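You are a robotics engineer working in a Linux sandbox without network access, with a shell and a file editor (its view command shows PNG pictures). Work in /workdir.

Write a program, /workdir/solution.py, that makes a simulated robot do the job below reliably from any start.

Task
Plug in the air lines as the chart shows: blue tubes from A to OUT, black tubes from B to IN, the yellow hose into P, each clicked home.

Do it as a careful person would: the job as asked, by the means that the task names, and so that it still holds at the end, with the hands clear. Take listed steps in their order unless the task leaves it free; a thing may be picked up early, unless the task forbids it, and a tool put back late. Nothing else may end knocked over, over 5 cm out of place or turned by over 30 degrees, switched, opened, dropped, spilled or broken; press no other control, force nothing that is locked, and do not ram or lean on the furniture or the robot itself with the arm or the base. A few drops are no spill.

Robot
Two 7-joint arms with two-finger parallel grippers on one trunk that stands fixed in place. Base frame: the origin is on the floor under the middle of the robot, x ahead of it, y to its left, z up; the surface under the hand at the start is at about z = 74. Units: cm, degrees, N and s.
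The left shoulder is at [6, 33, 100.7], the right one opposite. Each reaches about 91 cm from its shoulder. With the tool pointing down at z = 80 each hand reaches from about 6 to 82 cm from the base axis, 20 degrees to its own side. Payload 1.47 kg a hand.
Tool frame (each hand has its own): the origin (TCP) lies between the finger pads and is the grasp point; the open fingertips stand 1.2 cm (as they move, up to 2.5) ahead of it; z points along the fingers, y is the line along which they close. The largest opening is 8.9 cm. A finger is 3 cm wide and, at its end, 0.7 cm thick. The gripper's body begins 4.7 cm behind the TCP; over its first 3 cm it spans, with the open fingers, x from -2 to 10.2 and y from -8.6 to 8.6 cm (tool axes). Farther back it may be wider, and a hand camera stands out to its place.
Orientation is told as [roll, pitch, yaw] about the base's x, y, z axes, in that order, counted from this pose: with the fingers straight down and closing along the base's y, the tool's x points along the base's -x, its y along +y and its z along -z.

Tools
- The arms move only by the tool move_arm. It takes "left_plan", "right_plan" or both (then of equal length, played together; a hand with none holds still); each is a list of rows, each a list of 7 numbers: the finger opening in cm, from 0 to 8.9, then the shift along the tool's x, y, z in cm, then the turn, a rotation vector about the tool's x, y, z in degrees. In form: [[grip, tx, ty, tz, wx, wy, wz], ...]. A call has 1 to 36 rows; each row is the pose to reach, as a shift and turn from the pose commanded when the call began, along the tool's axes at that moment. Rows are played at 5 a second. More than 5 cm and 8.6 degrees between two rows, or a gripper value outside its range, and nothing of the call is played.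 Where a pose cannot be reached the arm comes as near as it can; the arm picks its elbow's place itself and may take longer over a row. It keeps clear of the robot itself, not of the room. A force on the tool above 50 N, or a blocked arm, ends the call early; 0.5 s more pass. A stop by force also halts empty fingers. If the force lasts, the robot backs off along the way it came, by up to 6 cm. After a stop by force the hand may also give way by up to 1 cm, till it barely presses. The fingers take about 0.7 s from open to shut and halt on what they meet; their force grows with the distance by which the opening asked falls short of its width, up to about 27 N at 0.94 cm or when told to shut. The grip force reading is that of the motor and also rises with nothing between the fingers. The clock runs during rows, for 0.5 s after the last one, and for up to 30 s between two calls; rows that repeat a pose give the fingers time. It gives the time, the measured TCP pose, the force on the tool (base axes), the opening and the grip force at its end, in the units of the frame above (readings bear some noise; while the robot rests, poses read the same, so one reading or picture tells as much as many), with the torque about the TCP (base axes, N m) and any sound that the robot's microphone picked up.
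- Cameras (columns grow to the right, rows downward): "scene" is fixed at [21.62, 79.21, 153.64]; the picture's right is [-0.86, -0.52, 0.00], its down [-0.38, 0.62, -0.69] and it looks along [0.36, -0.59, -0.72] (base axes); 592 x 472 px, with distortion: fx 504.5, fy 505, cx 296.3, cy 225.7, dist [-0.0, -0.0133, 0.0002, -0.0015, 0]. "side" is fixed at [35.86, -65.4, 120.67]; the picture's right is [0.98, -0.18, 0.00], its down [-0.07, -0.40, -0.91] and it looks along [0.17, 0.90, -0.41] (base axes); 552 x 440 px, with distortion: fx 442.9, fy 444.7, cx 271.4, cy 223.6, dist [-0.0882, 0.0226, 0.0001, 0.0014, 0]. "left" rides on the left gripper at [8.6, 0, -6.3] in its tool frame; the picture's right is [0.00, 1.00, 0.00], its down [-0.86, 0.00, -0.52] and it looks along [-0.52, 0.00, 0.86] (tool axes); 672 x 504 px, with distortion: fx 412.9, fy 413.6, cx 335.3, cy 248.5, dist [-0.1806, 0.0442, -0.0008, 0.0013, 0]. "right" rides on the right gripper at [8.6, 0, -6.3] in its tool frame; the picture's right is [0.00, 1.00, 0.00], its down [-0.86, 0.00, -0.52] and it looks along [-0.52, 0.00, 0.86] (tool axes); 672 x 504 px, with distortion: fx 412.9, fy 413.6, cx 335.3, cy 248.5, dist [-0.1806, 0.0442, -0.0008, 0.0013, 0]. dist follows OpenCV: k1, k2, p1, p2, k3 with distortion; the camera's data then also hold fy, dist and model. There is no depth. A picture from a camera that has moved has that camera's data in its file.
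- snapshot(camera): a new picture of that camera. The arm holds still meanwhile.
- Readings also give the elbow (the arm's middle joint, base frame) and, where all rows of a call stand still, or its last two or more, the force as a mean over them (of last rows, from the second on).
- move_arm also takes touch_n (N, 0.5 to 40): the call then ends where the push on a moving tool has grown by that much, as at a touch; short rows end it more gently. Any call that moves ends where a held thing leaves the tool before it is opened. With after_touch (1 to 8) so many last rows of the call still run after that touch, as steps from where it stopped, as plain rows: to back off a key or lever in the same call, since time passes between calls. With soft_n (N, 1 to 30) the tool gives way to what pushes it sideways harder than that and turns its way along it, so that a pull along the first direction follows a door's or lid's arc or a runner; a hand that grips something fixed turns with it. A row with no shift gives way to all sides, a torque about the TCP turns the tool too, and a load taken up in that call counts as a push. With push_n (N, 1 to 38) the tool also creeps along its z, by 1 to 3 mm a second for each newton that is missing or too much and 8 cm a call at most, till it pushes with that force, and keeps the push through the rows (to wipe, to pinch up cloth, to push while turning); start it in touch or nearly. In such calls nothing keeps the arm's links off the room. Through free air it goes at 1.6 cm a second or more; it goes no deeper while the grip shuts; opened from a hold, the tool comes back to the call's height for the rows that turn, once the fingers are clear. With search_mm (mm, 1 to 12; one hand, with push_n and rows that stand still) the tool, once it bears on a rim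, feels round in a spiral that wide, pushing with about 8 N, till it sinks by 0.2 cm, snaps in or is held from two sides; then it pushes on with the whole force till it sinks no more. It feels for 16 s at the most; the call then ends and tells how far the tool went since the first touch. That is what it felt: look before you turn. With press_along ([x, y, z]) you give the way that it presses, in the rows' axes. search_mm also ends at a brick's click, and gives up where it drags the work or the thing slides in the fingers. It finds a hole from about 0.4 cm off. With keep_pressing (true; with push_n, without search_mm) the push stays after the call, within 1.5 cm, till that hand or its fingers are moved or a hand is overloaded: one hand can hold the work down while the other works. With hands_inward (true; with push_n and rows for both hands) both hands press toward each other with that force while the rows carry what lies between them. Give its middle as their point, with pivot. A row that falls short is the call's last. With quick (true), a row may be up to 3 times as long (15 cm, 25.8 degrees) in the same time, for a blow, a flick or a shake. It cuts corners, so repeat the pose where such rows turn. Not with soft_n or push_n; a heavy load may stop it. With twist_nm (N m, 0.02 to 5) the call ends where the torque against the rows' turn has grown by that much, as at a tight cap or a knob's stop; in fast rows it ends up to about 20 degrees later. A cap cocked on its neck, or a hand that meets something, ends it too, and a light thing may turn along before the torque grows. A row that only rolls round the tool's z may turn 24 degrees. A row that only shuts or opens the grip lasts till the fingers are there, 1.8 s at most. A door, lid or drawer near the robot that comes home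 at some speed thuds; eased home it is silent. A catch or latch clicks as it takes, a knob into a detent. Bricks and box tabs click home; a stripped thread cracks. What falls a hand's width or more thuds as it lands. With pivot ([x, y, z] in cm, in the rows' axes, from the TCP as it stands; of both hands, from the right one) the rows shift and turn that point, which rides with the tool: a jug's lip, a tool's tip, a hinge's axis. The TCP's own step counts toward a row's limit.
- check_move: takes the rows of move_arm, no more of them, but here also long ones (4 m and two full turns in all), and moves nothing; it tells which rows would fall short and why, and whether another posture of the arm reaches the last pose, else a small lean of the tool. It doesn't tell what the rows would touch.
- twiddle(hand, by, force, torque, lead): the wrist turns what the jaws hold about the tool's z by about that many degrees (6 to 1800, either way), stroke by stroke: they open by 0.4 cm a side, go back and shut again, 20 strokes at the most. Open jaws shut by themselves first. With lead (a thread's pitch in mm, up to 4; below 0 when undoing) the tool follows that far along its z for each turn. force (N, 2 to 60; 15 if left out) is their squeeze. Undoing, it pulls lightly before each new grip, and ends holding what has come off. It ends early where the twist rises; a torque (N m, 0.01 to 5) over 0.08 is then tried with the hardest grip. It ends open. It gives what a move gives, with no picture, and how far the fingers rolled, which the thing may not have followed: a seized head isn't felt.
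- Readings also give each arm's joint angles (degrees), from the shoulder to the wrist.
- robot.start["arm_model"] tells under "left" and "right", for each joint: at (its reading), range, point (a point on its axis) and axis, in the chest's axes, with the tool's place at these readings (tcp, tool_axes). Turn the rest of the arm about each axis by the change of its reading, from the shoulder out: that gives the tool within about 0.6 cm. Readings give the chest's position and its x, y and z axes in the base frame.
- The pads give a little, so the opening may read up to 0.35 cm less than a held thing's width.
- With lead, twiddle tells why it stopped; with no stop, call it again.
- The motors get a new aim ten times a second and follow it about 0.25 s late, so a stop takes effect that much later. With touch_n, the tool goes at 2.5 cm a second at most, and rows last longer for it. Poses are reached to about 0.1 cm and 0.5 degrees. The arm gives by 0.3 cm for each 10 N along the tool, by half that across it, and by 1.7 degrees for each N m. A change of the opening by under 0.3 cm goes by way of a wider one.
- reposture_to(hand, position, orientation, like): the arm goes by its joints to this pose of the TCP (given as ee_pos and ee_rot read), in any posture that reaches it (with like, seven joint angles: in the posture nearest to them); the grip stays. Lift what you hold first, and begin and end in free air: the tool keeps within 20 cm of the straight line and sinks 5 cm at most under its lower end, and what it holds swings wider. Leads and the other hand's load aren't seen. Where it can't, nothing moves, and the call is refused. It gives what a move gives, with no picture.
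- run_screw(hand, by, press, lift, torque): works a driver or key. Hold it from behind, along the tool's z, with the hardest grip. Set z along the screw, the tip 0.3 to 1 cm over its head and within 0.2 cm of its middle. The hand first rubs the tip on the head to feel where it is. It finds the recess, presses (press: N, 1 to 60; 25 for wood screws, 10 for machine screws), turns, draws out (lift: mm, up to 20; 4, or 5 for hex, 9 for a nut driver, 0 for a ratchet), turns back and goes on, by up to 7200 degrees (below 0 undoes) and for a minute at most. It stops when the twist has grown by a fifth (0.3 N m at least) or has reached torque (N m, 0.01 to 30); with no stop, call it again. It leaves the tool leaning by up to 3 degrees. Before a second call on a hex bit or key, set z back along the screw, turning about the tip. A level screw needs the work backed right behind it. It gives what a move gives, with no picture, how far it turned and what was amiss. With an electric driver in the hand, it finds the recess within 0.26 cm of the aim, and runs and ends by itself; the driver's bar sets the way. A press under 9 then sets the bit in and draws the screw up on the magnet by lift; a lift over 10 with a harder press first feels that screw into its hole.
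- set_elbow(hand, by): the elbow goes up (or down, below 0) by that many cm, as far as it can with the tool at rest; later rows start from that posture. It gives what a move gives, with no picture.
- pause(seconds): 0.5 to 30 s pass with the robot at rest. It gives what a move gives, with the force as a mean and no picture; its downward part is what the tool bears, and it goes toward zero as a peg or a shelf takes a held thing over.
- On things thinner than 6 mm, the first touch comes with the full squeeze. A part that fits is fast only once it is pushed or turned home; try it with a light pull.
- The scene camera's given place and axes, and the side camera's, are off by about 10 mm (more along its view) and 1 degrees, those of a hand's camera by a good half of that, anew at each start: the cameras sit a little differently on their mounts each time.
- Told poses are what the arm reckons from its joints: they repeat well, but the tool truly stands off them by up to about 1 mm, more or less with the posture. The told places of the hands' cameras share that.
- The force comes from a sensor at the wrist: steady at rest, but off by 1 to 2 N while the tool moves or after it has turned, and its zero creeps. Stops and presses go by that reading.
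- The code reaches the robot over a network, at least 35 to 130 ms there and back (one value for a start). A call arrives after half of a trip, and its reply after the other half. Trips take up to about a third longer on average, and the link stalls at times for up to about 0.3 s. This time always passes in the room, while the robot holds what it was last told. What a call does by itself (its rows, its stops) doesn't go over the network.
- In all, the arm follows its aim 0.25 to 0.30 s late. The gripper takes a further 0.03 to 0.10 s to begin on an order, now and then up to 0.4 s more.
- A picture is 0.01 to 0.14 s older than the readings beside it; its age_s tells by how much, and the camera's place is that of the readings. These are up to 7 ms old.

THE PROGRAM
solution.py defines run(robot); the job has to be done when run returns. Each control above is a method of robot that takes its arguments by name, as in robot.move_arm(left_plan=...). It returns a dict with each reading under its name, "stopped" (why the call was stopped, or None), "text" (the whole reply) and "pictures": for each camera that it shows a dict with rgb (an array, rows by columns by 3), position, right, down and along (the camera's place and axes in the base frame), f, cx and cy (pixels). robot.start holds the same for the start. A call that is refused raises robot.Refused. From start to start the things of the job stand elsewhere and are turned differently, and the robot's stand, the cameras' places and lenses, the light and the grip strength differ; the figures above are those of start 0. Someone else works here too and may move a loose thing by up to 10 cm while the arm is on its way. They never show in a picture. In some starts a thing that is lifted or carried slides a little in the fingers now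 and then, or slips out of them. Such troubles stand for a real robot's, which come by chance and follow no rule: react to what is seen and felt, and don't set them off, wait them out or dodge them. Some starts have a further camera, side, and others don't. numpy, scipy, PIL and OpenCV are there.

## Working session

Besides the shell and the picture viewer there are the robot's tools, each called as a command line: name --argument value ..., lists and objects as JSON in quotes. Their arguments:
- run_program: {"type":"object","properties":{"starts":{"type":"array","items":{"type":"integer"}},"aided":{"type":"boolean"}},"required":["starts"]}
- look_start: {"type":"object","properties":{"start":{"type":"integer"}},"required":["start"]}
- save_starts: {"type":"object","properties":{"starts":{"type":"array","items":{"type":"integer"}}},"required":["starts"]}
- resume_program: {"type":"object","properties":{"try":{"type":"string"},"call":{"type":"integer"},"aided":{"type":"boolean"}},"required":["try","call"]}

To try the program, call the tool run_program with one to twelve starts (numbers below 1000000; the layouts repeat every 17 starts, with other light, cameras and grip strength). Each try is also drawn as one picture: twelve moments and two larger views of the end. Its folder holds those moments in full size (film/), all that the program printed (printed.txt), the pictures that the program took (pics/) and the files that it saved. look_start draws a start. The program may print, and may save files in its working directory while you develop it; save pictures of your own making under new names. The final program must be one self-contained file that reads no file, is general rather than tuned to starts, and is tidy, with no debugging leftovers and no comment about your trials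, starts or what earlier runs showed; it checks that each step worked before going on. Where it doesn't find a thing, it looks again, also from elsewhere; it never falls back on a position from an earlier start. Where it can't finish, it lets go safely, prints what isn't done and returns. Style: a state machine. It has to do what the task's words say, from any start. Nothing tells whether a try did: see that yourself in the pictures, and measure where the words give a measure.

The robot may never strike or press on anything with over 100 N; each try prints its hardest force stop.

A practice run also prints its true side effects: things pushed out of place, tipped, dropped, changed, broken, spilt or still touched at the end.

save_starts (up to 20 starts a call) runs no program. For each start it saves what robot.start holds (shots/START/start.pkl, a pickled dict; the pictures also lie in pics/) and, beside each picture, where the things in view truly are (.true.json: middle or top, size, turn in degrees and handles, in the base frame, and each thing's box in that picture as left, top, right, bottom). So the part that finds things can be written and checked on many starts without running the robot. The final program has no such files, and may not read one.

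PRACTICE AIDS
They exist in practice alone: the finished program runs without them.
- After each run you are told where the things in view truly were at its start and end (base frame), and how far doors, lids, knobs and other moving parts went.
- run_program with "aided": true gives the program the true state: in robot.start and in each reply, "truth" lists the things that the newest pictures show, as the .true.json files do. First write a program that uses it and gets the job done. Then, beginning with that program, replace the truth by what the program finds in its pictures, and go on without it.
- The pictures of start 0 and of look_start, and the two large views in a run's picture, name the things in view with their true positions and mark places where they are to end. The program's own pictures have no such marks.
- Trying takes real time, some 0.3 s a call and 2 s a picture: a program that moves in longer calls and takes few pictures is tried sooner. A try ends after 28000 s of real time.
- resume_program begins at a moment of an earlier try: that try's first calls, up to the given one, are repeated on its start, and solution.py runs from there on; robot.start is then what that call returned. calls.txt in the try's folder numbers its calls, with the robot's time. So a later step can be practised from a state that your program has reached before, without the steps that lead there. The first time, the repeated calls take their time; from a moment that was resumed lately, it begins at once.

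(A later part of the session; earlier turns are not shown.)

View /workdir/runs/046_start154/film.png

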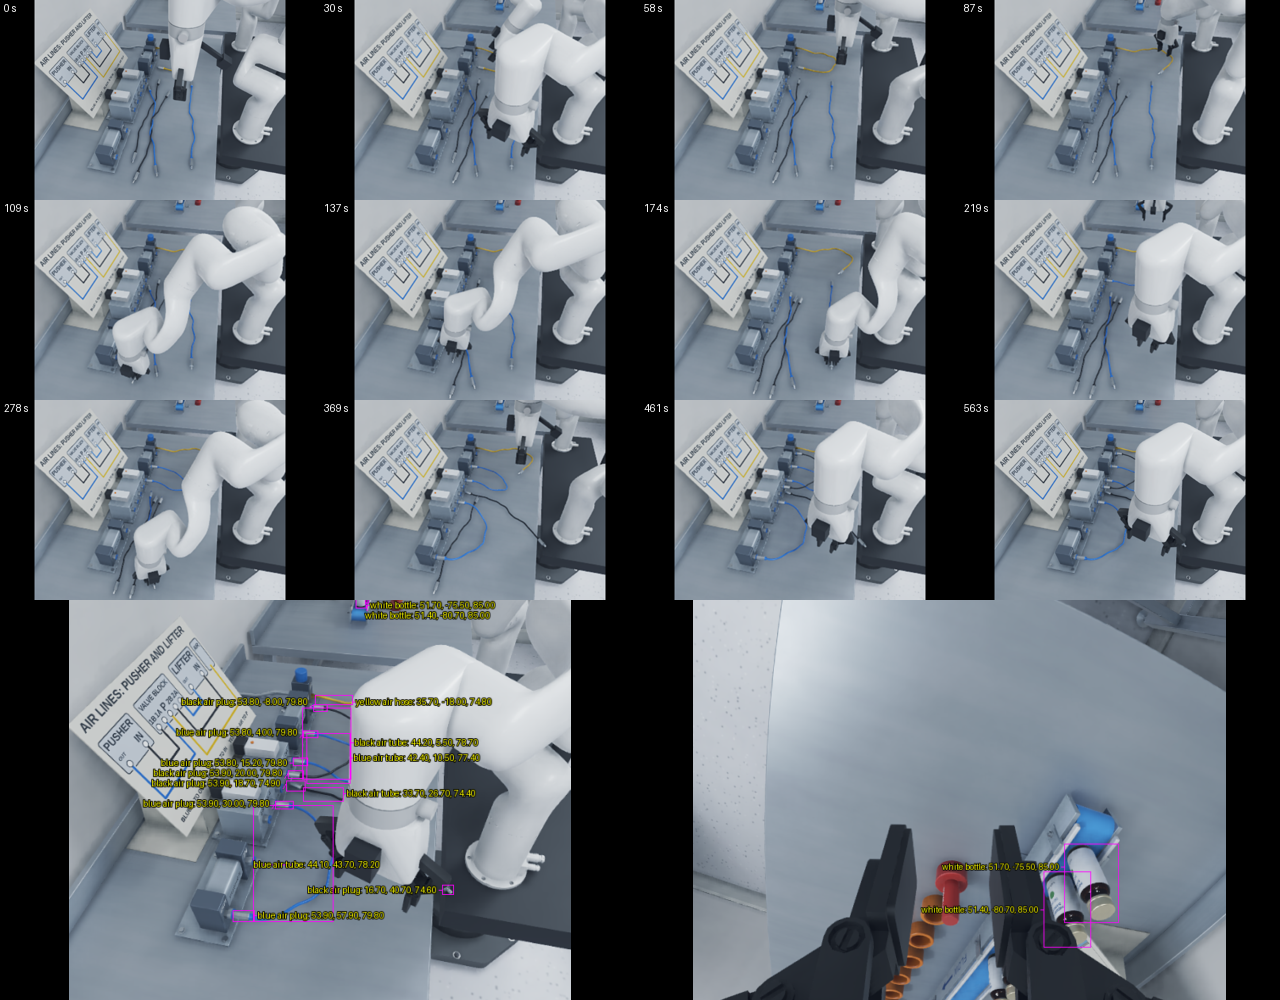

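```bash
cd /workdir && ls && wc -l src/*.py && cat mk.sh && cat src/a_head.py
```

```text
__pycache__
cal1.py
cal2.py
cu.py
dev2.py
devlib.py
drag.py
e1.py
e2.py
e3.py
e4.py
e5.py
ed.py
eval.pkl
geo.py
ins.py
kin.py
land.py
lay.py
lg.py
mk.sh
mkcase.py
mkres.py
mont.py
near.py
o1.py
old_solution_mod.py
pics
pr.py
runs
set.pkl
sh.py
shots
show.py
solution.py
src
src_v024
src_v038
src_v043
src_v044
start0
t_bench.py
t_chart.py
t_crop.py
t_cu2.py
t_edge.py
t_empty.py
t_empty2.py
t_eval.py
t_eval2.py
t_eval3.py
t_feat.py
t_hand.py
t_miss.py
t_one.py
t_over.py
t_path.py
t_plug.py
t_port.py
t_set.py
t_set2.py
t_set3.py
t_set4.py
t_set5.py
t_time.py
t_unw.py
view
x1.py
x2.py
  239 src/a_head.py
  164 src/b_plugs.py
  215 src/c_hand.py
  152 src/d_plan.py
   22 src/dev.py
   30 src/dev_run.py
  419 src/e_job.py
    3 src/t_cases.py
   28 src/t_drop.py
   14 src/t_ins.py
   32 src/t_land.py
   14 src/t_res.py
   20 src/t_swing.py
 1352 total
#!/bin/bash
cd /workdir
if [ "$1" = final ]; then cat src/a_head.py src/b_plugs.py src/c_hand.py src/d_plan.py src/e_job.py > solution.py
else cat src/a_head.py src/b_plugs.py src/c_hand.py src/d_plan.py src/e_job.py src/dev.py src/dev_run.py "$@" > solution.py; fi
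python3 -m py_compile solution.py
"""Plug in the air lines of a pneumatic bench as its chart shows.

Lengths are in cm, angles in degrees and forces in N.  Most work is done in the bench frame:
its origin is on the table under the mouth of port P, x points into the ports and z up.
"""
import itertools
from collections import namedtuple
from contextlib import suppress
from copy import copy
from dataclasses import dataclass, replace
from enum import Enum, auto

import cv2
import numpy as np
from scipy import ndimage
from scipy.optimize import least_squares
from scipy.spatial import cKDTree
from scipy.spatial.transform import Rotation

# The equipment, in the bench frame.
NOMINAL_TABLE_Z = 74.0
PORT_HEIGHT = 5.8
PORT_Y = {"pusher OUT": 33.0, "pusher IN": 21.0, "1B": 9.8, "1A": 5.0, "P": 0.0,
          "2B": -5.0, "2A": -9.8, "lifter OUT": -21.0, "lifter IN": -33.0}
PORT_MOUTHS = np.array([[0.0, y, PORT_HEIGHT] for y in PORT_Y.values()])
AIR_OUTLET = np.array([1.8, -42.5])
TABLE_FRONT, TABLE_SIDE = -36.0, 64.0
TUBE_LENGTH = 40.0
SEATED_NECK = -3.3          # x of the neck of a plug that is home
LOOP_FRONT = -21.0          # x up to which a finished line hangs over the table
# Boxes that reach back from a front face: (front x, right y, left y, bottom z, top z).
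BLOCKS = [(0.9, -47.0, 37.0, 0.0, 0.5), (2.2, -12.3, 12.3, 0.0, 9.6), (3.2, -9.5, 9.5, 9.6, 13.0),
          (2.2, 19.2, 34.8, 0.0, 9.6), (2.2, -34.8, -19.2, 0.0, 9.6), (2.2, -46.0, -39.0, 0.0, 14.0),
          (11.0, -25.0, 25.0, 0.0, 36.0)]

# The lines of the chart, in the order of the task.
Line = namedtuple("Line", "colour ports")
LINES = [Line("blue", ("2A", "lifter OUT")), Line("blue", ("1A", "pusher OUT")),
         Line("black", ("2B", "lifter IN")), Line("black", ("1B", "pusher IN")), Line("yellow", ("P",))]
COLOURS = ("blue", "black", "yellow")
PLUG_RADIUS = {"blue": 0.75, "black": 0.75, "yellow": 0.87}
AXIS_HEIGHT = 0.75          # of a plug that lies on the table
BODY_GRIP, TUBE_GRIP = 1.05, -2.4           # where to hold, ahead of a plug's neck
PARTING_SLIDE = 5.5         # from a place just beyond a plug's stem back to its body

# The robot.
SHOULDER = np.array([6.0, 33.0, 100.7])     # the left one, in the base frame
PARKING = np.array([30.0, 62.0, 103.0])     # for the left hand, out of the way ...
RESTING = np.array([35.0, 30.0, 105.0])     # ... and in free air over the table
UPPER_ARM, FOREARM, WRIST_OFFSET, WRIST_LENGTH = 29.8, 35.1, 7.6, 24.7
TOOL_DOWN = np.diag([-1.0, 1.0, -1.0])
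CAMERA_MOUNT = np.array([8.6, 0.0, -6.3])
ARM_STIFFNESS = 22.0        # N per cm, across the fingers
WIDE_OPEN, HALF_OPEN, NARROW_OPEN = 8.9, 5.0, 2.8
FINGERTIP = 2.5             # ahead of the TCP, with the fingers nearly shut
GRIP_POINT = FINGERTIP - AXIS_HEIGHT        # where the axis of a plug taken off the table lies
TRAVEL_HEIGHT, HOVER_HEIGHT = 17.0, 12.5
PORT_APPROACH = -4.0        # x of the grip point, with the stem just short of the port ...
PORT_HOME = -2.0            # ... and with the plug home
HANG_HEIGHT = 49.0          # of the grip point, with a tube hanging clear of the table
HANG_OFFSET = 9.7           # how far behind the grip point the tube's free end then hangs
LANDING_SKID = 1.0          # how far it skids toward the robot as it is set down
SWING_ROWS = 6              # the period of a hanging tube, in rows


def heading(yaw):
    return np.array([np.cos(np.radians(yaw)), np.sin(np.radians(yaw))])


def wrap(angle):
    return (angle + 180.0) % 360.0 - 180.0


def ramp(values, low, high):
    return np.clip((values - low) / (high - low), 0.0, 1.0)


class Frame:
    """An upright frame, given by its origin and yaw in the base frame."""

    def __init__(self, origin=(0.0, 0.0, 0.0), yaw=0.0):
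        self.origin = np.array(origin, float)
        self.yaw = yaw
        self.axes = Rotation.from_euler("z", yaw, degrees=True).as_matrix()

    def to_base(self, points):
        return np.asarray(points) @ self.axes.T + self.origin

    def from_base(self, points):
        return (np.asarray(points) - self.origin) @ self.axes


class View:
    """A picture whose camera pose is corrected for its mounting error and put in a frame."""

    def __init__(self, picture, error=np.zeros(6), frame=Frame()):
        axes = np.array([picture["right"], picture["down"], picture["along"]], float).T
        self.rgb = picture["rgb"]
        self.centre = frame.from_base(picture["position"] + axes @ error[:3])
        self.axes = frame.axes.T @ axes @ Rotation.from_rotvec(error[3:]).as_matrix()
        self.focal = np.array([picture["f"], picture.get("fy", picture["f"])])
        self.middle = np.array([picture["cx"], picture["cy"]])
        self.dist = np.array(picture.get("dist", np.zeros(5)), float)

    def project(self, points):
        """Pixels of the points; those far outside the field of view get a large negative one."""
        local = (np.asarray(points) - self.centre) @ self.axes
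        depth = np.maximum(local[..., 2], 1e-3)
        x, y = local[..., 0] / depth, local[..., 1] / depth
        r2 = x * x + y * y
        k1, k2, p1, p2, k3 = self.dist
        radial = 1 + r2 * (k1 + r2 * (k2 + r2 * k3))
        bent = np.stack([x * radial + 2 * p1 * x * y + p2 * (r2 + 2 * x * x),
                         y * radial + 2 * p2 * x * y + p1 * (r2 + 2 * y * y)], -1)
        return np.where((r2 < 2.0)[..., None], bent * self.focal + self.middle, -1000.0)

    def back_project(self, pixels, height):
        """Where the pixels' rays meet the level plane at that height."""
        matrix = np.array([[self.focal[0], 0, self.middle[0]], [0, self.focal[1], self.middle[1]], [0, 0, 1]])
        flat = cv2.undistortPoints(np.array(pixels, float).reshape(-1, 1, 2), matrix, self.dist)[:, 0]
        rays = np.c_[flat, np.ones(len(flat))] @ self.axes.T
        return self.centre + rays * ((height - self.centre[2]) / rays[:, 2:])

    def sample(self, points):
        """Colours at a 2-D array of points, and whether each is in the picture."""
        pixels = self.project(points).astype(np.float32)
        rows, columns = self.rgb.shape[:2]
        inside = ((pixels >= 1) & (pixels <= [columns - 2, rows - 2])).all(-1)
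        return cv2.remap(self.rgb, pixels, None, cv2.INTER_LINEAR).astype(np.float32), inside


# ---------------------------------------------------------------------------------------------
# Finding the ports

def port_holes(rgb):
    """Pixel centres of the dark holes inside blue rings."""
    image = rgb.astype(np.float32)
    smooth = cv2.GaussianBlur(image, (0, 0), 0.7) + 4
    blueness = np.log(smooth[..., 2] / smooth[..., 0])
    cast = np.median(blueness)
    blue = blueness - cast > 0.62
    excess = image[..., 2] - image[..., 0] * np.exp(cast)
    discs, _ = ndimage.label(ndimage.binary_fill_holes(blue))
    centres = []
    for index, (rows, columns) in enumerate(ndimage.find_objects(discs), 1):
        if min(rows.start, columns.start) < 1 or rows.stop >= rgb.shape[0] or columns.stop >= rgb.shape[1]:
            continue
        disc = discs[rows, columns] == index
        hole = disc & ~blue[rows, columns]
        if hole.sum() < 4 or not 0.03 < hole.sum() / disc.sum() < 0.5 or disc.mean() < 0.5:
            continue
        hole = ndimage.binary_dilation(hole, np.ones((3, 3)), iterations=2 if hole.sum() > 60 else 1)
        patch = excess[rows, columns]
        ring = patch[disc & ~hole]
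        if len(ring):
            weight = np.clip(1 - patch / (0.75 * np.median(ring)), 0, 0.66) * hole
            if weight.any():
                row, column = ndimage.center_of_mass(weight)
                centres.append((columns.start + column, rows.start + row))
    return np.array(centres).reshape(-1, 2)


def empty_ports(view):
    """The ports whose holes show in a calibrated view."""
    holes = port_holes(view.rgb)
    reaches = 0.5 * view.focal[0] / np.linalg.norm(PORT_MOUTHS - view.centre, axis=1)
    return {port for port, pixel, reach in zip(PORT_Y, view.project(PORT_MOUTHS), reaches)
            if (np.linalg.norm(holes - pixel, axis=1) < reach).any()}


def guess_bench(pictures):
    """Match the row of ports to the rings in uncalibrated pictures; None if it is unclear."""
    height = NOMINAL_TABLE_Z + PORT_HEIGHT
    rings = [View(picture).back_project(holes, height)[:, :2]
             for picture in pictures for holes in [port_holes(picture["rgb"])] if len(holes)]
    if not rings:
        return None
    rings = np.concatenate(rings)
    guesses = []
    for ring, port_y, yaw in itertools.product(rings, PORT_Y.values(), range(-30, 31, 2)):
        along = heading(yaw + 90)
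        origin = ring - port_y * along
        ports = origin + PORT_MOUTHS[:, 1:2] * along
        misses = np.linalg.norm(ports[:, None] - rings, axis=2).min(1)
        guesses.append((np.exp(-(misses / 2.2) ** 2).sum(), origin, yaw))
    score, origin, yaw = max(guesses, key=lambda guess: guess[0])
    rival = max((s for s, o, _ in guesses if np.linalg.norm(o - origin) > 4.0), default=0.0)
    if score < 4.5 or score - rival < 0.8:
        return None
    return Frame((*origin, NOMINAL_TABLE_Z), yaw)


def match_holes(view, holes):
    """Pairs (port index, pixel) under the common shift that explains the most holes."""
    expected = view.project(PORT_MOUTHS)
    offsets = holes[:, None] - expected
    reach = 1.3 * view.focal[0] / np.linalg.norm(PORT_MOUTHS - view.centre, axis=1)
    best = []
    for hole, port in zip(*np.nonzero(np.linalg.norm(offsets, axis=2) < 2.5 * reach)):
        close = np.linalg.norm(offsets - offsets[hole, port], axis=2) < reach
        merit = close.sum() - np.linalg.norm(offsets[hole, port]) / reach[port] / 3
        best.append((merit, [(p, holes[h]) for h, p in zip(*np.nonzero(close))]))
    return max(best, key=lambda option: option[0])[1] if best else []


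def adjust_bundle(shots, bench, errors):
    """Fit the bench's pose and both hand cameras' mounting errors to the port holes.

    shots are (side, picture) pairs.  Returns the bench, the errors and, for each side, in how
    many pictures at least three holes agree with the fit.
    """
    sides = list(errors)
    seen = []
    for side, picture in shots:
        pairs = match_holes(View(picture, errors[side], bench), port_holes(picture["rgb"]))
        if len(pairs) >= 2:
            seen.append((sides.index(side), picture, [p for p, _ in pairs], np.array([h for _, h in pairs])))
    mount_spread = np.repeat([0.6, 0.012], 3)
    pose_spread = np.repeat([0.04, 0.001], 3)

    def misses(x):
        ports = Frame(x[:3], x[3]).to_base(PORT_MOUTHS)
        mounts, wobbles = x[4:16].reshape(2, 6), x[16:].reshape(-1, 6)
        return [View(picture, mounts[hand] * mount_spread + wobble * pose_spread).project(ports[which]) - pixels
                for (hand, picture, which, pixels), wobble in zip(seen, wobbles)]

    def residuals(x):
        return np.concatenate([miss.ravel() / 0.2 for miss in misses(x)] + [x[4:]])

    x = np.concatenate([bench.origin, [bench.yaw], *(errors[side] / mount_spread for side in sides),
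                        np.zeros(6 * len(seen))])
    for loss in ("soft_l1", "cauchy"):
        x = least_squares(residuals, x, loss=loss, f_scale=2.0, max_nfev=60).x
    good = {side: 0 for side in sides}
    for (hand, *_), miss in zip(seen, misses(x)):
        good[sides[hand]] += (np.linalg.norm(miss, axis=1) < 1.0).sum() >= 3
    return Frame(x[:3], x[3]), dict(zip(sides, x[4:16].reshape(2, 6) * mount_spread)), good
```

```bash
cd /workdir && cat src/b_plugs.py
```

```text
# ---------------------------------------------------------------------------------------------
# Finding the plugs

@dataclass(frozen=True, eq=False)
class Plug:
    """A loose plug: where its collar meets its metal body, and the way its stem points."""
    colour: str
    neck: np.ndarray
    yaw: float
    score: float

    def at(self, ahead):
        return self.neck + ahead * heading(self.yaw)

    def near(self, other, distance, turn):
        return (self.colour == other.colour and np.linalg.norm(self.neck - other.neck) < distance
                and abs(wrap(self.yaw - other.yaw)) < turn)


class TableMap:
    """One hand-camera picture, redrawn as seen from straight above the table."""

    CELL = 0.1

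    def __init__(self, view, visible, middle, half_size):
        self.view = view
        self.corner = np.asarray(middle) - half_size
        cells = np.stack(np.meshgrid(*(np.arange(0, 2 * half, self.CELL) for half in half_size), indexing="ij"), -1)
        x, y = np.moveaxis(cells + self.corner, -1, 0)
        points = np.stack([x, y, np.full_like(x, AXIS_HEIGHT)], -1)
        colours, inside = view.sample(points)
        self.in_sight = inside & visible(points) & ((x < 0.6) | (y > 39.0) & (x < 15.0))
        self.valid = self.in_sight & (x > TABLE_FRONT) & (np.abs(y) < TABLE_SIDE)
        logs = np.log(colours + 6)
        logs -= self.background(logs)
        red, green, blue = np.moveaxis(logs, -1, 0)
        self.light = cv2.GaussianBlur(logs.mean(-1), (0, 0), 0.6)
        bluish = ramp(blue - red, 0.2, 0.7)
        yellowish = ramp(red - blue, 0.3, 1.0)
        dark = ramp(-np.maximum(blue, green), 0.25, 0.6) * (1 - bluish) * (1 - yellowish)
        self.layers = {colour: cv2.morphologyEx(layer, cv2.MORPH_CLOSE, np.ones((3, 3))) * self.valid
                       for colour, layer in zip(COLOURS, (bluish, dark, yellowish))}
        self.tubes = np.minimum(sum(self.layers.values()), 1)

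    def background(self, logs):
        """The bare table's shading: a wide median, with unseen parts filled from their nearest."""
        coarse, known = logs[::4, ::4], ndimage.binary_erosion(self.valid[::4, ::4])
        if not known.any():
            return logs
        nearest = ndimage.distance_transform_edt(~known, return_distances=False, return_indices=True)
        filled = np.where(known[..., None], coarse, self.spread(coarse, known)[tuple(nearest)])
        median = cv2.medianBlur(np.clip(filled * 45, 0, 255).astype(np.uint8), 15).astype(np.float32) / 45
        return cv2.resize(cv2.GaussianBlur(median, (0, 0), 1.5), logs.shape[1::-1])

    @staticmethod
    def spread(image, known):
        weight = known.astype(np.float32)
        total = cv2.GaussianBlur(weight, (0, 0), 5) + 1e-6
        return cv2.GaussianBlur(image * weight[..., None], (0, 0), 5) / total[..., None]

    def read(self, layer, necks, yaws, ahead, aside):
        """A layer's values on a grid (ahead x aside) laid over each of the given plug poses."""
        cos, sin = heading(np.asarray(yaws))[:, :, None, None]
        u, v = np.meshgrid(ahead, aside, indexing="ij")
        origin = (np.asarray(necks) - self.corner)[:, :, None, None]
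        cells = np.array([origin[:, 0] + u * cos - v * sin, origin[:, 1] + u * sin + v * cos]) / self.CELL
        return ndimage.map_coordinates(layer, cells, order=1, output=np.float32)

    def collar_score(self, layer, necks, yaws):
        """High where a tube widens to a collar and the colour then ends; low where tubes cross."""
        tube = self.read(layer, necks, yaws, [-1.5, -1.1, -0.7], [-0.15, 0.0, 0.15]).max(2).min(1)
        collar = self.read(layer, necks, yaws, [-0.2], [-0.42, 0.0, 0.42])[:, 0]
        body = self.read(self.tubes, necks, yaws, [0.35, 0.8, 1.3, 1.9, 2.5], [-0.45, 0.0, 0.45])
        clear = (1 - body[:, :2].max(2).mean(1)) * (1 - body.mean(2).max(1))
        branches = self.read(layer, necks, yaws, [-0.5, -0.1, 0.3, 0.7], [-1.1, 1.1]).max(1).mean(1)
        return tube * (collar.mean(1) + collar.min(1)) / 2 * clear * (1 - 0.6 * branches)

    def body_score(self, necks, yaws):
        """High where straight edges run along both sides of the body and a stem shines within its outline."""
        strips = self.read(self.light, necks, yaws, np.linspace(0.5, 2.5, 7), np.linspace(-1.2, 1.2, 17))
        slopes = np.diff(strips, axis=2)
        edges = np.maximum(np.abs(slopes.mean(1)) - 0.5 * slopes.std(1), 0)
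        sides = np.sqrt(edges[:, :8].sum(1) * edges[:, 8:].sum(1))
        stem = self.read(self.light, necks, yaws, [3.4, 3.7, 4.0], np.linspace(-0.66, 0.66, 9)).mean(1)
        ridge = np.maximum(stem[:, 3:6].max(1) - np.maximum(stem[:, :3].min(1), stem[:, 6:].min(1)), 0)
        return np.sqrt(sides / (sides + 0.4)) * (0.5 + 0.7 * ridge / (ridge + 0.12))

    def plugs(self):
        found = []
        for colour, layer in self.layers.items():
            rim = ndimage.binary_dilation(layer > 0.6, iterations=2) & (layer < 0.8)
            necks = np.argwhere(rim[::2, ::2]) * 2 * self.CELL + self.corner
            if not len(necks):
                continue
            yaws = np.arange(0, 360, 15)
            scores = np.array([self.collar_score(layer, necks, np.full(len(necks), yaw)) for yaw in yaws])
            best = scores.max(0)
            while best.max() > 0.2:
                index = best.argmax()
                found.append(self.refine(colour, necks[index], yaws[scores[:, index].argmax()]))
                best[np.linalg.norm(necks - necks[index], axis=1) < 1.0] = 0
        return [plug for plug in found if plug.score > 0.25 and self.sees(plug)]

    def refine(self, colour, neck, yaw):
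        for shift, turn in ((0.1, 6.0), (0.05, 1.5)):
            grid = np.array(list(itertools.product(range(-2, 3), range(-2, 3), range(-4, 5))))
            necks, yaws = neck + grid[:, :2] * shift, yaw + grid[:, 2] * turn
            scores = self.collar_score(self.layers[colour], necks, yaws) * self.body_score(necks, yaws)
            neck, yaw = necks[scores.argmax()], yaws[scores.argmax()]
        slant = (neck - self.view.centre[:2]) @ heading(yaw) / self.view.centre[2]
        return Plug(colour, neck - 0.65 * slant * heading(yaw), wrap(yaw), float(scores.max()))

    def covered(self):
        """Points of the table that tubes cover; thin shadows are left out."""
        solid = ndimage.binary_opening(self.tubes > 0.6, np.ones((4, 4)))
        return np.argwhere(solid[::2, ::2]) * 2 * self.CELL + self.corner

    def shows(self, plug):
        """Whether the plug's colour still runs up to its neck and ends there."""
        ahead = [-1.0, -0.4, 0.8, 1.3, 1.8, 2.3, 2.8]
        colour = self.read(self.layers[plug.colour], [plug.neck], [plug.yaw], ahead, [-0.25, 0.0, 0.25])[0].max(1)
        return colour[:2].min() > 0.5 and colour[2:].mean() < 0.65

    def sees(self, plug):
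        """Whether the whole plug is in sight, with its collar on the table; its body may overhang."""
        return all(self.read(mask.astype(np.float32), [plug.neck], [plug.yaw], ahead, [-0.4, 0.4]).min() > 0.5
                   for mask, ahead in ((self.valid, [-1.0, 0.0]), (self.in_sight, [1.5, 2.5])))


class Survey:
    """What lies on the table, merged from the maps of several pictures."""

    def __init__(self, maps, filled_ports):
        found = []
        for table in maps:
            seated = [table.view.project([SEATED_NECK, PORT_Y[port], PORT_HEIGHT]) for port in filled_ports]
            for plug in table.plugs():
                pixel = table.view.project([*plug.neck, AXIS_HEIGHT])
                if abs(plug.yaw) > 45 or all(np.linalg.norm(pixel - other) > 25 for other in seated):
                    found.append(plug)
        self.plugs = []
        for plug in sorted(found, key=lambda plug: -plug.score):
            if not any(plug.near(other, 2.0, 180) for other in self.plugs):
                self.plugs.append(plug)
        points = [table.covered() for table in maps] + [[AIR_OUTLET]]
        points += [[plug.at(ahead) + aside * heading(plug.yaw + 90)
                    for ahead in np.arange(0, 4.5, 0.4) for aside in (-0.6, 0.6)] for plug in self.plugs]
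        self.clutter = cKDTree(np.concatenate(points))

    def of_colour(self, colour):
        return [plug for plug in self.plugs if plug.colour == colour]

    def room(self, points):
        """The least distance from these points to anything that lies on the table."""
        return self.clutter.query(points)[0].min()

    def without(self, plug):
        """The same survey with that plug and the end of its tube taken away."""
        ahead, aside = np.array([heading(plug.yaw), heading(plug.yaw + 90)]) @ (self.clutter.data - plug.neck).T
        rest = copy(self)
        rest.clutter = cKDTree(self.clutter.data[(np.abs(aside) > 1.3) | (ahead < -6.0) | (ahead > 5.2)])
        return rest
```

```bash
cd /workdir && cat src/c_hand.py src/d_plan.py
```

```text
# ---------------------------------------------------------------------------------------------
# Moving a hand

class Setback(Exception):
    """A step did not work; the job looks afresh and goes on."""


def pose_at(place, height, yaw, tilt=0.0, roll=0.0):
    """A hand's pose: its grip point, its yaw, and how far its fingers lean ahead and to the left."""
    return np.array([place[0], place[1], height, yaw, tilt, roll], float)


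def tool_axes(pose):
    return Rotation.from_euler("ZXY", [pose[3], pose[5], -pose[4]], degrees=True).as_matrix() @ TOOL_DOWN


def tool_centre(pose):
    return pose[:3] - GRIP_POINT * tool_axes(pose)[:, 2]


def between(start, end, share):
    """A pose on the way from one to another; the lean changes evenly in the bench's axes."""
    pose = start + share * (end - start)
    lean = sum(weight * complex(*known[4:]) * np.exp(1j * np.radians(known[3] - pose[3]))
               for weight, known in ((1 - share, start), (share, end)))
    return np.r_[pose[:4], lean.real, lean.imag]


def at_height(pose, height):
    return np.r_[pose[:2], height, pose[3:]]


def raised(pose, height):
    return at_height(pose, max(pose[2], height))


class Hand:
    """One arm with its gripper and camera, commanded in the bench frame."""

    def __init__(self, robot, side):
        self.robot, self.side = robot, side
        self.sign = 1 if side == "left" else -1
        self.reply = robot.start
        self.frame = Frame()
        self.camera_error = np.zeros(6)
        self.opening = WIDE_OPEN
        self.carrying = False
        self.clicked = False        # set by the sound of a latch

    def reading(self, name):
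        return self.reply[f"{self.side}_{name}"]

    @property
    def pose(self):
        axes = self.frame.axes.T @ Rotation.from_euler("xyz", self.reading("ee_rot"), degrees=True).as_matrix()
        yaw, roll, pitch = Rotation.from_matrix(axes).as_euler("ZXY", degrees=True)
        grip = self.frame.from_base(self.reading("ee_pos")) - GRIP_POINT * axes[:, 2]
        roughly = self.bearing(grip) + self.sign * (self.reading("joint angles")[6] + 180.0)
        return np.r_[grip, roughly + wrap(yaw - roughly), -pitch, roll]

    @property
    def force(self):
        return np.array(self.reply.get(f"{self.side}_mean force", self.reading("force"))) @ self.frame.axes

    @property
    def shoulder(self):
        return self.frame.from_base(SHOULDER * [1, self.sign, 1])

    def bearing(self, place):
        x, y = place[:2] - self.shoulder[:2]
        return np.degrees(np.arctan2(y, x))

    def unwrapped(self, place, yaw):
        """The yaw as the wrist reaches it; it turns only one way from the arm's own direction."""
        middle = self.bearing(place) + self.sign * 150.0
        return middle + wrap(yaw - middle)

    def strain(self, pose):
        """How far the arm must stretch, or its elbow swing out for the wrist: 0 is easy, 1 its limit."""
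        axes = tool_axes(pose)
        span = (tool_centre(pose) - WRIST_LENGTH * axes[:, 2] - self.shoulder) @ axes
        spare = UPPER_ARM + FOREARM - np.hypot(span[2], np.hypot(span[0], span[1]) - WRIST_OFFSET)
        far, length = np.linalg.norm(span), FOREARM + WRIST_OFFSET
        swing = np.arccos(np.clip((length ** 2 + far ** 2 - UPPER_ARM ** 2) / (2 * length * far), -1, 0.99))
        up = axes[2] - span * (span @ axes[2]) / far ** 2
        forearm = np.cos(swing) * span / far - np.sin(swing) * up / np.linalg.norm(up)
        roughly = self.sign * (pose[3] - self.bearing(pose))
        natural, most = (roughly + wrap(-self.sign * np.degrees(np.arctan2(way[1], -way[0])) - roughly)
                         for way in (forearm, span))
        most = max(most + np.degrees(swing), natural + 1.0)
        return max((6.0 - spare) / 4.5, (13.0 - natural) / (most - natural), (natural - 315.0) / 20.0, 0.0)

    def leaning(self, place, height, yaw, tilts=range(-40, 41, 5)):
        """That pose, leaning by as little as brings it within easy reach."""
        leans = sorted(itertools.product(tilts, range(-40, 41, 5)), key=lambda lean: np.hypot(*lean))
        poses = [pose_at(place, height, yaw, *lean) for lean in leans if np.hypot(*lean) <= 40]
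        easy = next((pose for pose in poses if self.strain(pose) < 0.55), None)
        return min(poses, key=self.strain) if easy is None else easy

    def play(self, rows, **options):
        """Play rows; returns why they were stopped, if they were."""
        plan = [[float(value) for value in (self.opening, *row)] for row in rows]
        self.reply = self.robot.move_arm(**{f"{self.side}_plan": plan}, **options)
        sounds = str(self.reply.get("heard", ""))
        self.clicked |= "snap" in sounds
        if self.carrying and self.reading("gripper_width") < 0.25:
            self.carrying = False
            raise Setback(f"the {self.side} hand lost its hold")
        if "pop" in sounds:
            raise Setback("a plug was heard to come out")
        return self.reply["stopped"]

    def move(self, *targets, step=4.0, gently=False, may_unwind=True):
        """Go through the poses.  Gentle moves are shaped so that a hanging tube does not swing."""
        poses, last = [], self.pose
        for target in targets:
            change = target - last
            count = int(np.ceil(max(np.linalg.norm(change[:3]) / step, np.linalg.norm(change[3:]) / 7.0, 1)))
            poses += [between(last, target, (i + 1) / count) for i in range(count)]
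            last = target
        while poses:
            start = self.pose
            count = min(len(poses), 30)
            while np.abs(poses[count - 1][3:] - start[3:]).sum() > 170:
                count -= 1
            part, poses = np.array(poses[:count]), poses[count:]
            if gently:
                padded = np.vstack([[start] * (SWING_ROWS - 1), part, [part[-1]] * (SWING_ROWS - 1)])
                part = np.array([padded[i:i + SWING_ROWS].mean(0) for i in range(count + SWING_ROWS - 1)])
            axes, centre = tool_axes(start), tool_centre(start)
            stopped = self.play([[*(tool_centre(pose) - centre) @ axes,
                                  *Rotation.from_matrix(axes.T @ tool_axes(pose)).as_rotvec(degrees=True)]
                                 for pose in part])
            if stopped:
                raise Setback(f"the {self.side} arm was stopped: {stopped}")
            misses = part - self.pose
            if np.linalg.norm(misses[-1, :3]) > 1.5 or np.linalg.norm(misses[-1, 3:]) > 6.0:
                if not (may_unwind and self.unwind()):
                    raise Setback(f"the {self.side} arm fell short")
                rest = part[np.linalg.norm(misses, axis=1).argmin():]
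                return self.move(*rest, *poses, step=step, gently=gently, may_unwind=False)

    def shift(self, vector, step=1.0, hold=0, **options):
        """Shift the tool by a vector in the bench's axes; returns why it stopped, if it did."""
        count = int(np.clip(np.ceil(np.linalg.norm(vector) / step), 1, 30))
        local = np.asarray(vector, float) @ tool_axes(self.pose)
        return self.play([[*(local * min((i + 1) / count, 1)), 0, 0, 0] for i in range(count + hold)], **options)

    def push(self, **options):
        """Press toward the ports with the force that a plug needs."""
        self.shift([0, 0, 0], push_n=22.0, press_along=tool_axes(self.pose)[0].tolist(), **options)

    def grip(self, opening):
        self.opening, self.carrying = opening, False
        self.shift([0, 0, 0], hold=2)

    def travel(self, target):
        """Go to a pose with empty fingers, passing above everything on the bench."""
        self.move(raised(self.pose, TRAVEL_HEIGHT), raised(target, TRAVEL_HEIGHT), target)
        self.unwind()

    def park(self):
        place = self.frame.from_base(PARKING * [1, self.sign, 1])
        if np.linalg.norm(self.pose[:3] - place) > 3.0:
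            self.travel(pose_at(place, place[2], self.sign * 70.0 - self.frame.yaw))

    def unwind(self):
        """Give a twisted arm its natural posture again if there is room; returns whether it did."""
        pose = self.pose
        front, right, left, _, top = np.array(BLOCKS).T
        gaps = np.maximum([front - pose[0], np.maximum(right - pose[1], pose[1] - left), pose[2] - top], 0.0)
        if abs(self.reading("joint angles")[2]) < 30.0 or min(pose[2], *np.linalg.norm(gaps, axis=0)) < 22.0:
            return False
        bearing = self.bearing(pose)
        like = np.array([-self.sign * (bearing + self.frame.yaw), 0.0, 0.0, 110.0, 0.0, 80.0,
                         np.clip(self.sign * (pose[3] - bearing) - 180.0, -170.0, 170.0)])
        try:
            self.reply = self.robot.reposture_to(hand=self.side, position=self.reading("ee_pos"),
                                                 orientation=self.reading("ee_rot"), like=like.tolist())
        except self.robot.Refused:
            return False
        return True

    def picture(self):
        return self.robot.snapshot(camera=self.side)["pictures"][self.side]

    def view(self):
        return View(self.picture(), self.camera_error, self.frame)

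    def face_ports(self, y, distance, yaw, tilt, roll=0.0):
        """Aim the camera at that point of the row of ports; y, yaw and roll count toward the hand's own side."""
        pose = pose_at((0, 0), 0, self.sign * yaw, tilt, self.sign * roll)
        sight = [0, 0, GRIP_POINT] - CAMERA_MOUNT - distance * np.array([-0.43, 0.0, 0.9])
        pose[:3] = [0.0, self.sign * y, PORT_HEIGHT] + tool_axes(pose) @ sight
        self.opening = WIDE_OPEN
        self.travel(pose)

    def map_table(self, middle, half_size):
        view = self.view()
        axes, half_gap = tool_axes(self.pose), self.reading("gripper_width") / 2
        eye = (view.centre - tool_centre(self.pose)) @ axes

        def visible(points):
            rays = points - view.centre
            seen = np.linalg.norm(rays[..., :2], axis=-1) < -1.25 * rays[..., 2]
            rays = rays @ axes
            for face in (1.7, 0.0, -1.7):
                hit = eye + rays * ((face - eye[0]) / np.minimum(rays[..., :1], -1e-6))
                aside, behind = np.abs(hit[..., 1]) - half_gap, FINGERTIP + 0.3 - hit[..., 2]
                seen &= (behind < 0) | (aside < -0.4) | (aside > 1.4 + 0.6 * behind)
            return seen

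        return TableMap(view, visible, middle, np.array(half_size, float))


# ---------------------------------------------------------------------------------------------
# Choosing grips and places

def hand_outline():
    """Points on the narrowly opened hand, in tool axes from the grip point."""
    linkage = [(2.0, 0.0), (2.5, 1.0), (2.5, 2.5), (2.5, 4.0), (3.3, 4.7), (4.4, 5.45), (5.5, 6.2),
               (6.5, 6.9), (6.5, 7.6), (5.9, 9.0)]
    points = [(x, side * y, up) for y, up in linkage for x in (-1.7, 0, 1.7) for side in (-1, 1)]
    points += itertools.product((-2.9, 0, 3.4), np.linspace(-5.4, 5.4, 5), (7.2, 9.0, 12.0))
    points += itertools.product((7.5, 11.0), (-2.5, 0, 2.5), (8.8, 11.0))
    return np.array(points) * [1, 1, -1] + [0, 0, AXIS_HEIGHT]


HAND_OUTLINE = hand_outline()


def clear_of_bench(pose, filled_ports, margin=0.35):
    """Whether the hand can come down along its fingers to that pose without meeting the bench."""
    boxes = np.array(BLOCKS + [(-7.0 if port in filled_ports else 0.0, y - 1.1, y + 1.1, 4.7, 6.9)
                               for port, y in PORT_Y.items()])
    outline = np.concatenate([HAND_OUTLINE - [0, 0, back] for back in np.arange(0.0, 8.0, 1.5)])
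    x, y, z = (pose[:3] + outline @ tool_axes(pose).T).T[..., None]
    front, right, left, bottom, top = boxes.T
    return not ((x > front - margin) & (y > right - margin) & (y < left + margin)
                & (z > bottom - margin) & (z < top + margin)).any()


def backed_off(pose, distance):
    return np.r_[pose[:3] - distance * tool_axes(pose)[:, 2], pose[3:]]


def finger_prints(place, yaw, opening):
    """The middle lines of the two fingertips on the table."""
    return np.array([place + ahead * heading(yaw) + side * (opening / 2 + 0.35) * heading(yaw + 90)
                     for ahead in np.linspace(-1.5, 1.5, 7) for side in (-1, 1)])


@dataclass(frozen=True, eq=False)
class Grip:
    """A way to hold a plug.  Only a true grip, upright and on the body, is fit for plugging in.

    A parting grip is for a crowded plug: the fingers come down shut beyond its stem, open to push
    the neighbours aside, and slide back along it.
    """
    hand: Hand
    plug: Plug
    ahead: float = BODY_GRIP
    turn: float = 0.0
    roll: float = 0.0
    parting: bool = False

    @property
    def opening(self):
        return 0.0 if self.parting else NARROW_OPEN

    def pose(self, plug=None):
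        """The hand's pose with a fingertip on the table, for this plug or one that lies elsewhere."""
        plug = plug or self.plug
        place = plug.at(self.ahead)
        pose = pose_at(place, AXIS_HEIGHT, self.hand.unwrapped(place, plug.yaw + self.turn), 0.0, self.roll)
        roll = np.radians(abs(self.roll))
        return backed_off(pose, (2.0 * np.sin(roll) - AXIS_HEIGHT * (1 - np.cos(roll))) / np.cos(roll))

    def entry(self):
        """The pose in which the fingers come down."""
        return self.pose() + np.r_[self.parting * PARTING_SLIDE * heading(self.plug.yaw), np.zeros(4)]

    def strain(self, plug=None):
        pose = self.pose(plug)
        return max(self.hand.strain(pose), self.hand.strain(backed_off(pose, HOVER_HEIGHT)))

    def possible(self, filled_ports, plug=None):
        if self.parting and not (self.hand.strain(self.entry()) < 0.95 and clear_of_bench(self.entry(), filled_ports)):
            return False
        return self.strain(plug) < 0.95 and clear_of_bench(self.pose(plug), filled_ports)

    def room(self, survey):
        place = self.plug.at(self.ahead + self.parting * PARTING_SLIDE)
        return survey.room(finger_prints(place, self.plug.yaw, self.opening))


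def port_pose(hand, port):
    """The pose that lines a held plug up in front of the port, or None if it is out of reach."""
    home = hand.leaning((PORT_HOME, PORT_Y[port]), PORT_HEIGHT, 0.0, tilts=[0])
    return np.r_[PORT_APPROACH, home[1:]] if hand.strain(home) < 0.7 else None


def loop_spans(filled_ports):
    """The y of the right and the left end of each finished loop."""
    return [np.sort([PORT_Y[port] for port in line.ports]) for line in LINES
            if len(line.ports) == 2 and filled_ports.issuperset(line.ports)]


def under_loop(plug, filled_ports):
    """Whether the plug lies where a finished line may hang over it."""
    return plug.neck[0] > LOOP_FRONT and any(right - 3.0 < plug.neck[1] < left + 3.0
                                             for right, left in loop_spans(filled_ports))


def free_spot(survey, plug, wish, allowed):
    """Where to lay a plug: near the wished-for neck and yaw, with room for the fingers, across no other tube."""
    others, options = survey.without(plug), []
    for offset in itertools.product(np.arange(-12.0, 12.1, 1.5), repeat=2):
        spot = replace(plug, neck=wish[:2] + offset, yaw=wish[2])
        if TABLE_FRONT + 5 < spot.neck[0] and abs(spot.neck[1]) < TABLE_SIDE - 16:
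            room = others.room([spot.at(ahead) for ahead in (-1.0, 1.0, 3.0)])
            crosses = plug.colour != "yellow" and others.room(np.linspace(plug.neck, spot.neck, 40)) < 0.5
            options.append((np.linalg.norm(offset) - 5.0 * min(room, 4.5) + 12.0 * crosses, spot))
    return next((spot for _, spot in sorted(options, key=lambda option: option[0]) if allowed(spot)), None)


def lifting_path(hand, filled_ports):
    """Poses that peel a held tube off the table, or draw it out from under the loops that lie across it."""
    place, yaw = hand.pose[:2], hand.pose[3]
    top = place - 26.0 * heading(yaw)
    side = np.sign(heading(yaw)[1])
    for span in loop_spans(filled_ports):
        far, near = np.sort(side * span - side * place[1])
        if far < 0.0 and near > -TUBE_LENGTH - 8.0:
            top[1] = side * max(side * top[1], side * place[1] + min(near + 19.0, 12.0))
    top = np.clip(top, (-22.0, -12.0), (-14.0, 52.0))
    shares = (0.0, 0.8, 1.0, 1.0) if side * (top[1] - place[1]) > 0 else (0.0, 0.15, 0.55, 1.0)
    return [hand.leaning(place + share * (top - place), height, yaw)
            for share, height in zip(shares, (3.0, 15.0, 32.0, HANG_HEIGHT))]


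def hanging_pose(hand, landing, port):
    """The pose from which the free end of a held tube comes down on the landing place."""
    towards = np.degrees(np.arctan2(PORT_Y[port] - landing[1], PORT_APPROACH - landing[0]))
    yaw = max(towards, hand.bearing(landing) - 15.0, 0.0)
    pose = pose_at(landing, HANG_HEIGHT, yaw)
    for _ in range(3):
        pose = hand.leaning(landing + [LANDING_SKID, 0.0] - HANG_OFFSET * tool_axes(pose)[:2, 0], HANG_HEIGHT, yaw)
    return pose


def landing_place(survey, hand, line):
    """Where the free end should come down while the held end goes to the line's first port."""
    first, last = line.ports
    anchor = np.array([PORT_APPROACH, PORT_Y[first]])
    side = np.sign(PORT_Y[last] - PORT_Y[first])
    options = []
    for distance, angle in itertools.product((32.0, 35.0), range(55, 76, 5)):
        landing = anchor + distance * heading(180.0 - side * angle)
        room = survey.room([anchor + reach * heading(180.0 - side * (angle - skid))
                            for reach in (31.0, 34.0) for skid in (0.0, 5.0)])
        twin = min([np.linalg.norm(plug.neck - landing) for plug in survey.of_colour(line.colour)] + [10.0])
        strain = max(hand.strain(hanging_pose(hand, landing, first)), 0.65)
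        options.append((min(room, 7.0) + 0.2 * twin + 0.15 * distance
                        - 0.25 * abs(landing[0] - TABLE_FRONT / 2) - 15.0 * strain, landing))
    return max(options, key=lambda option: option[0])[1]
```

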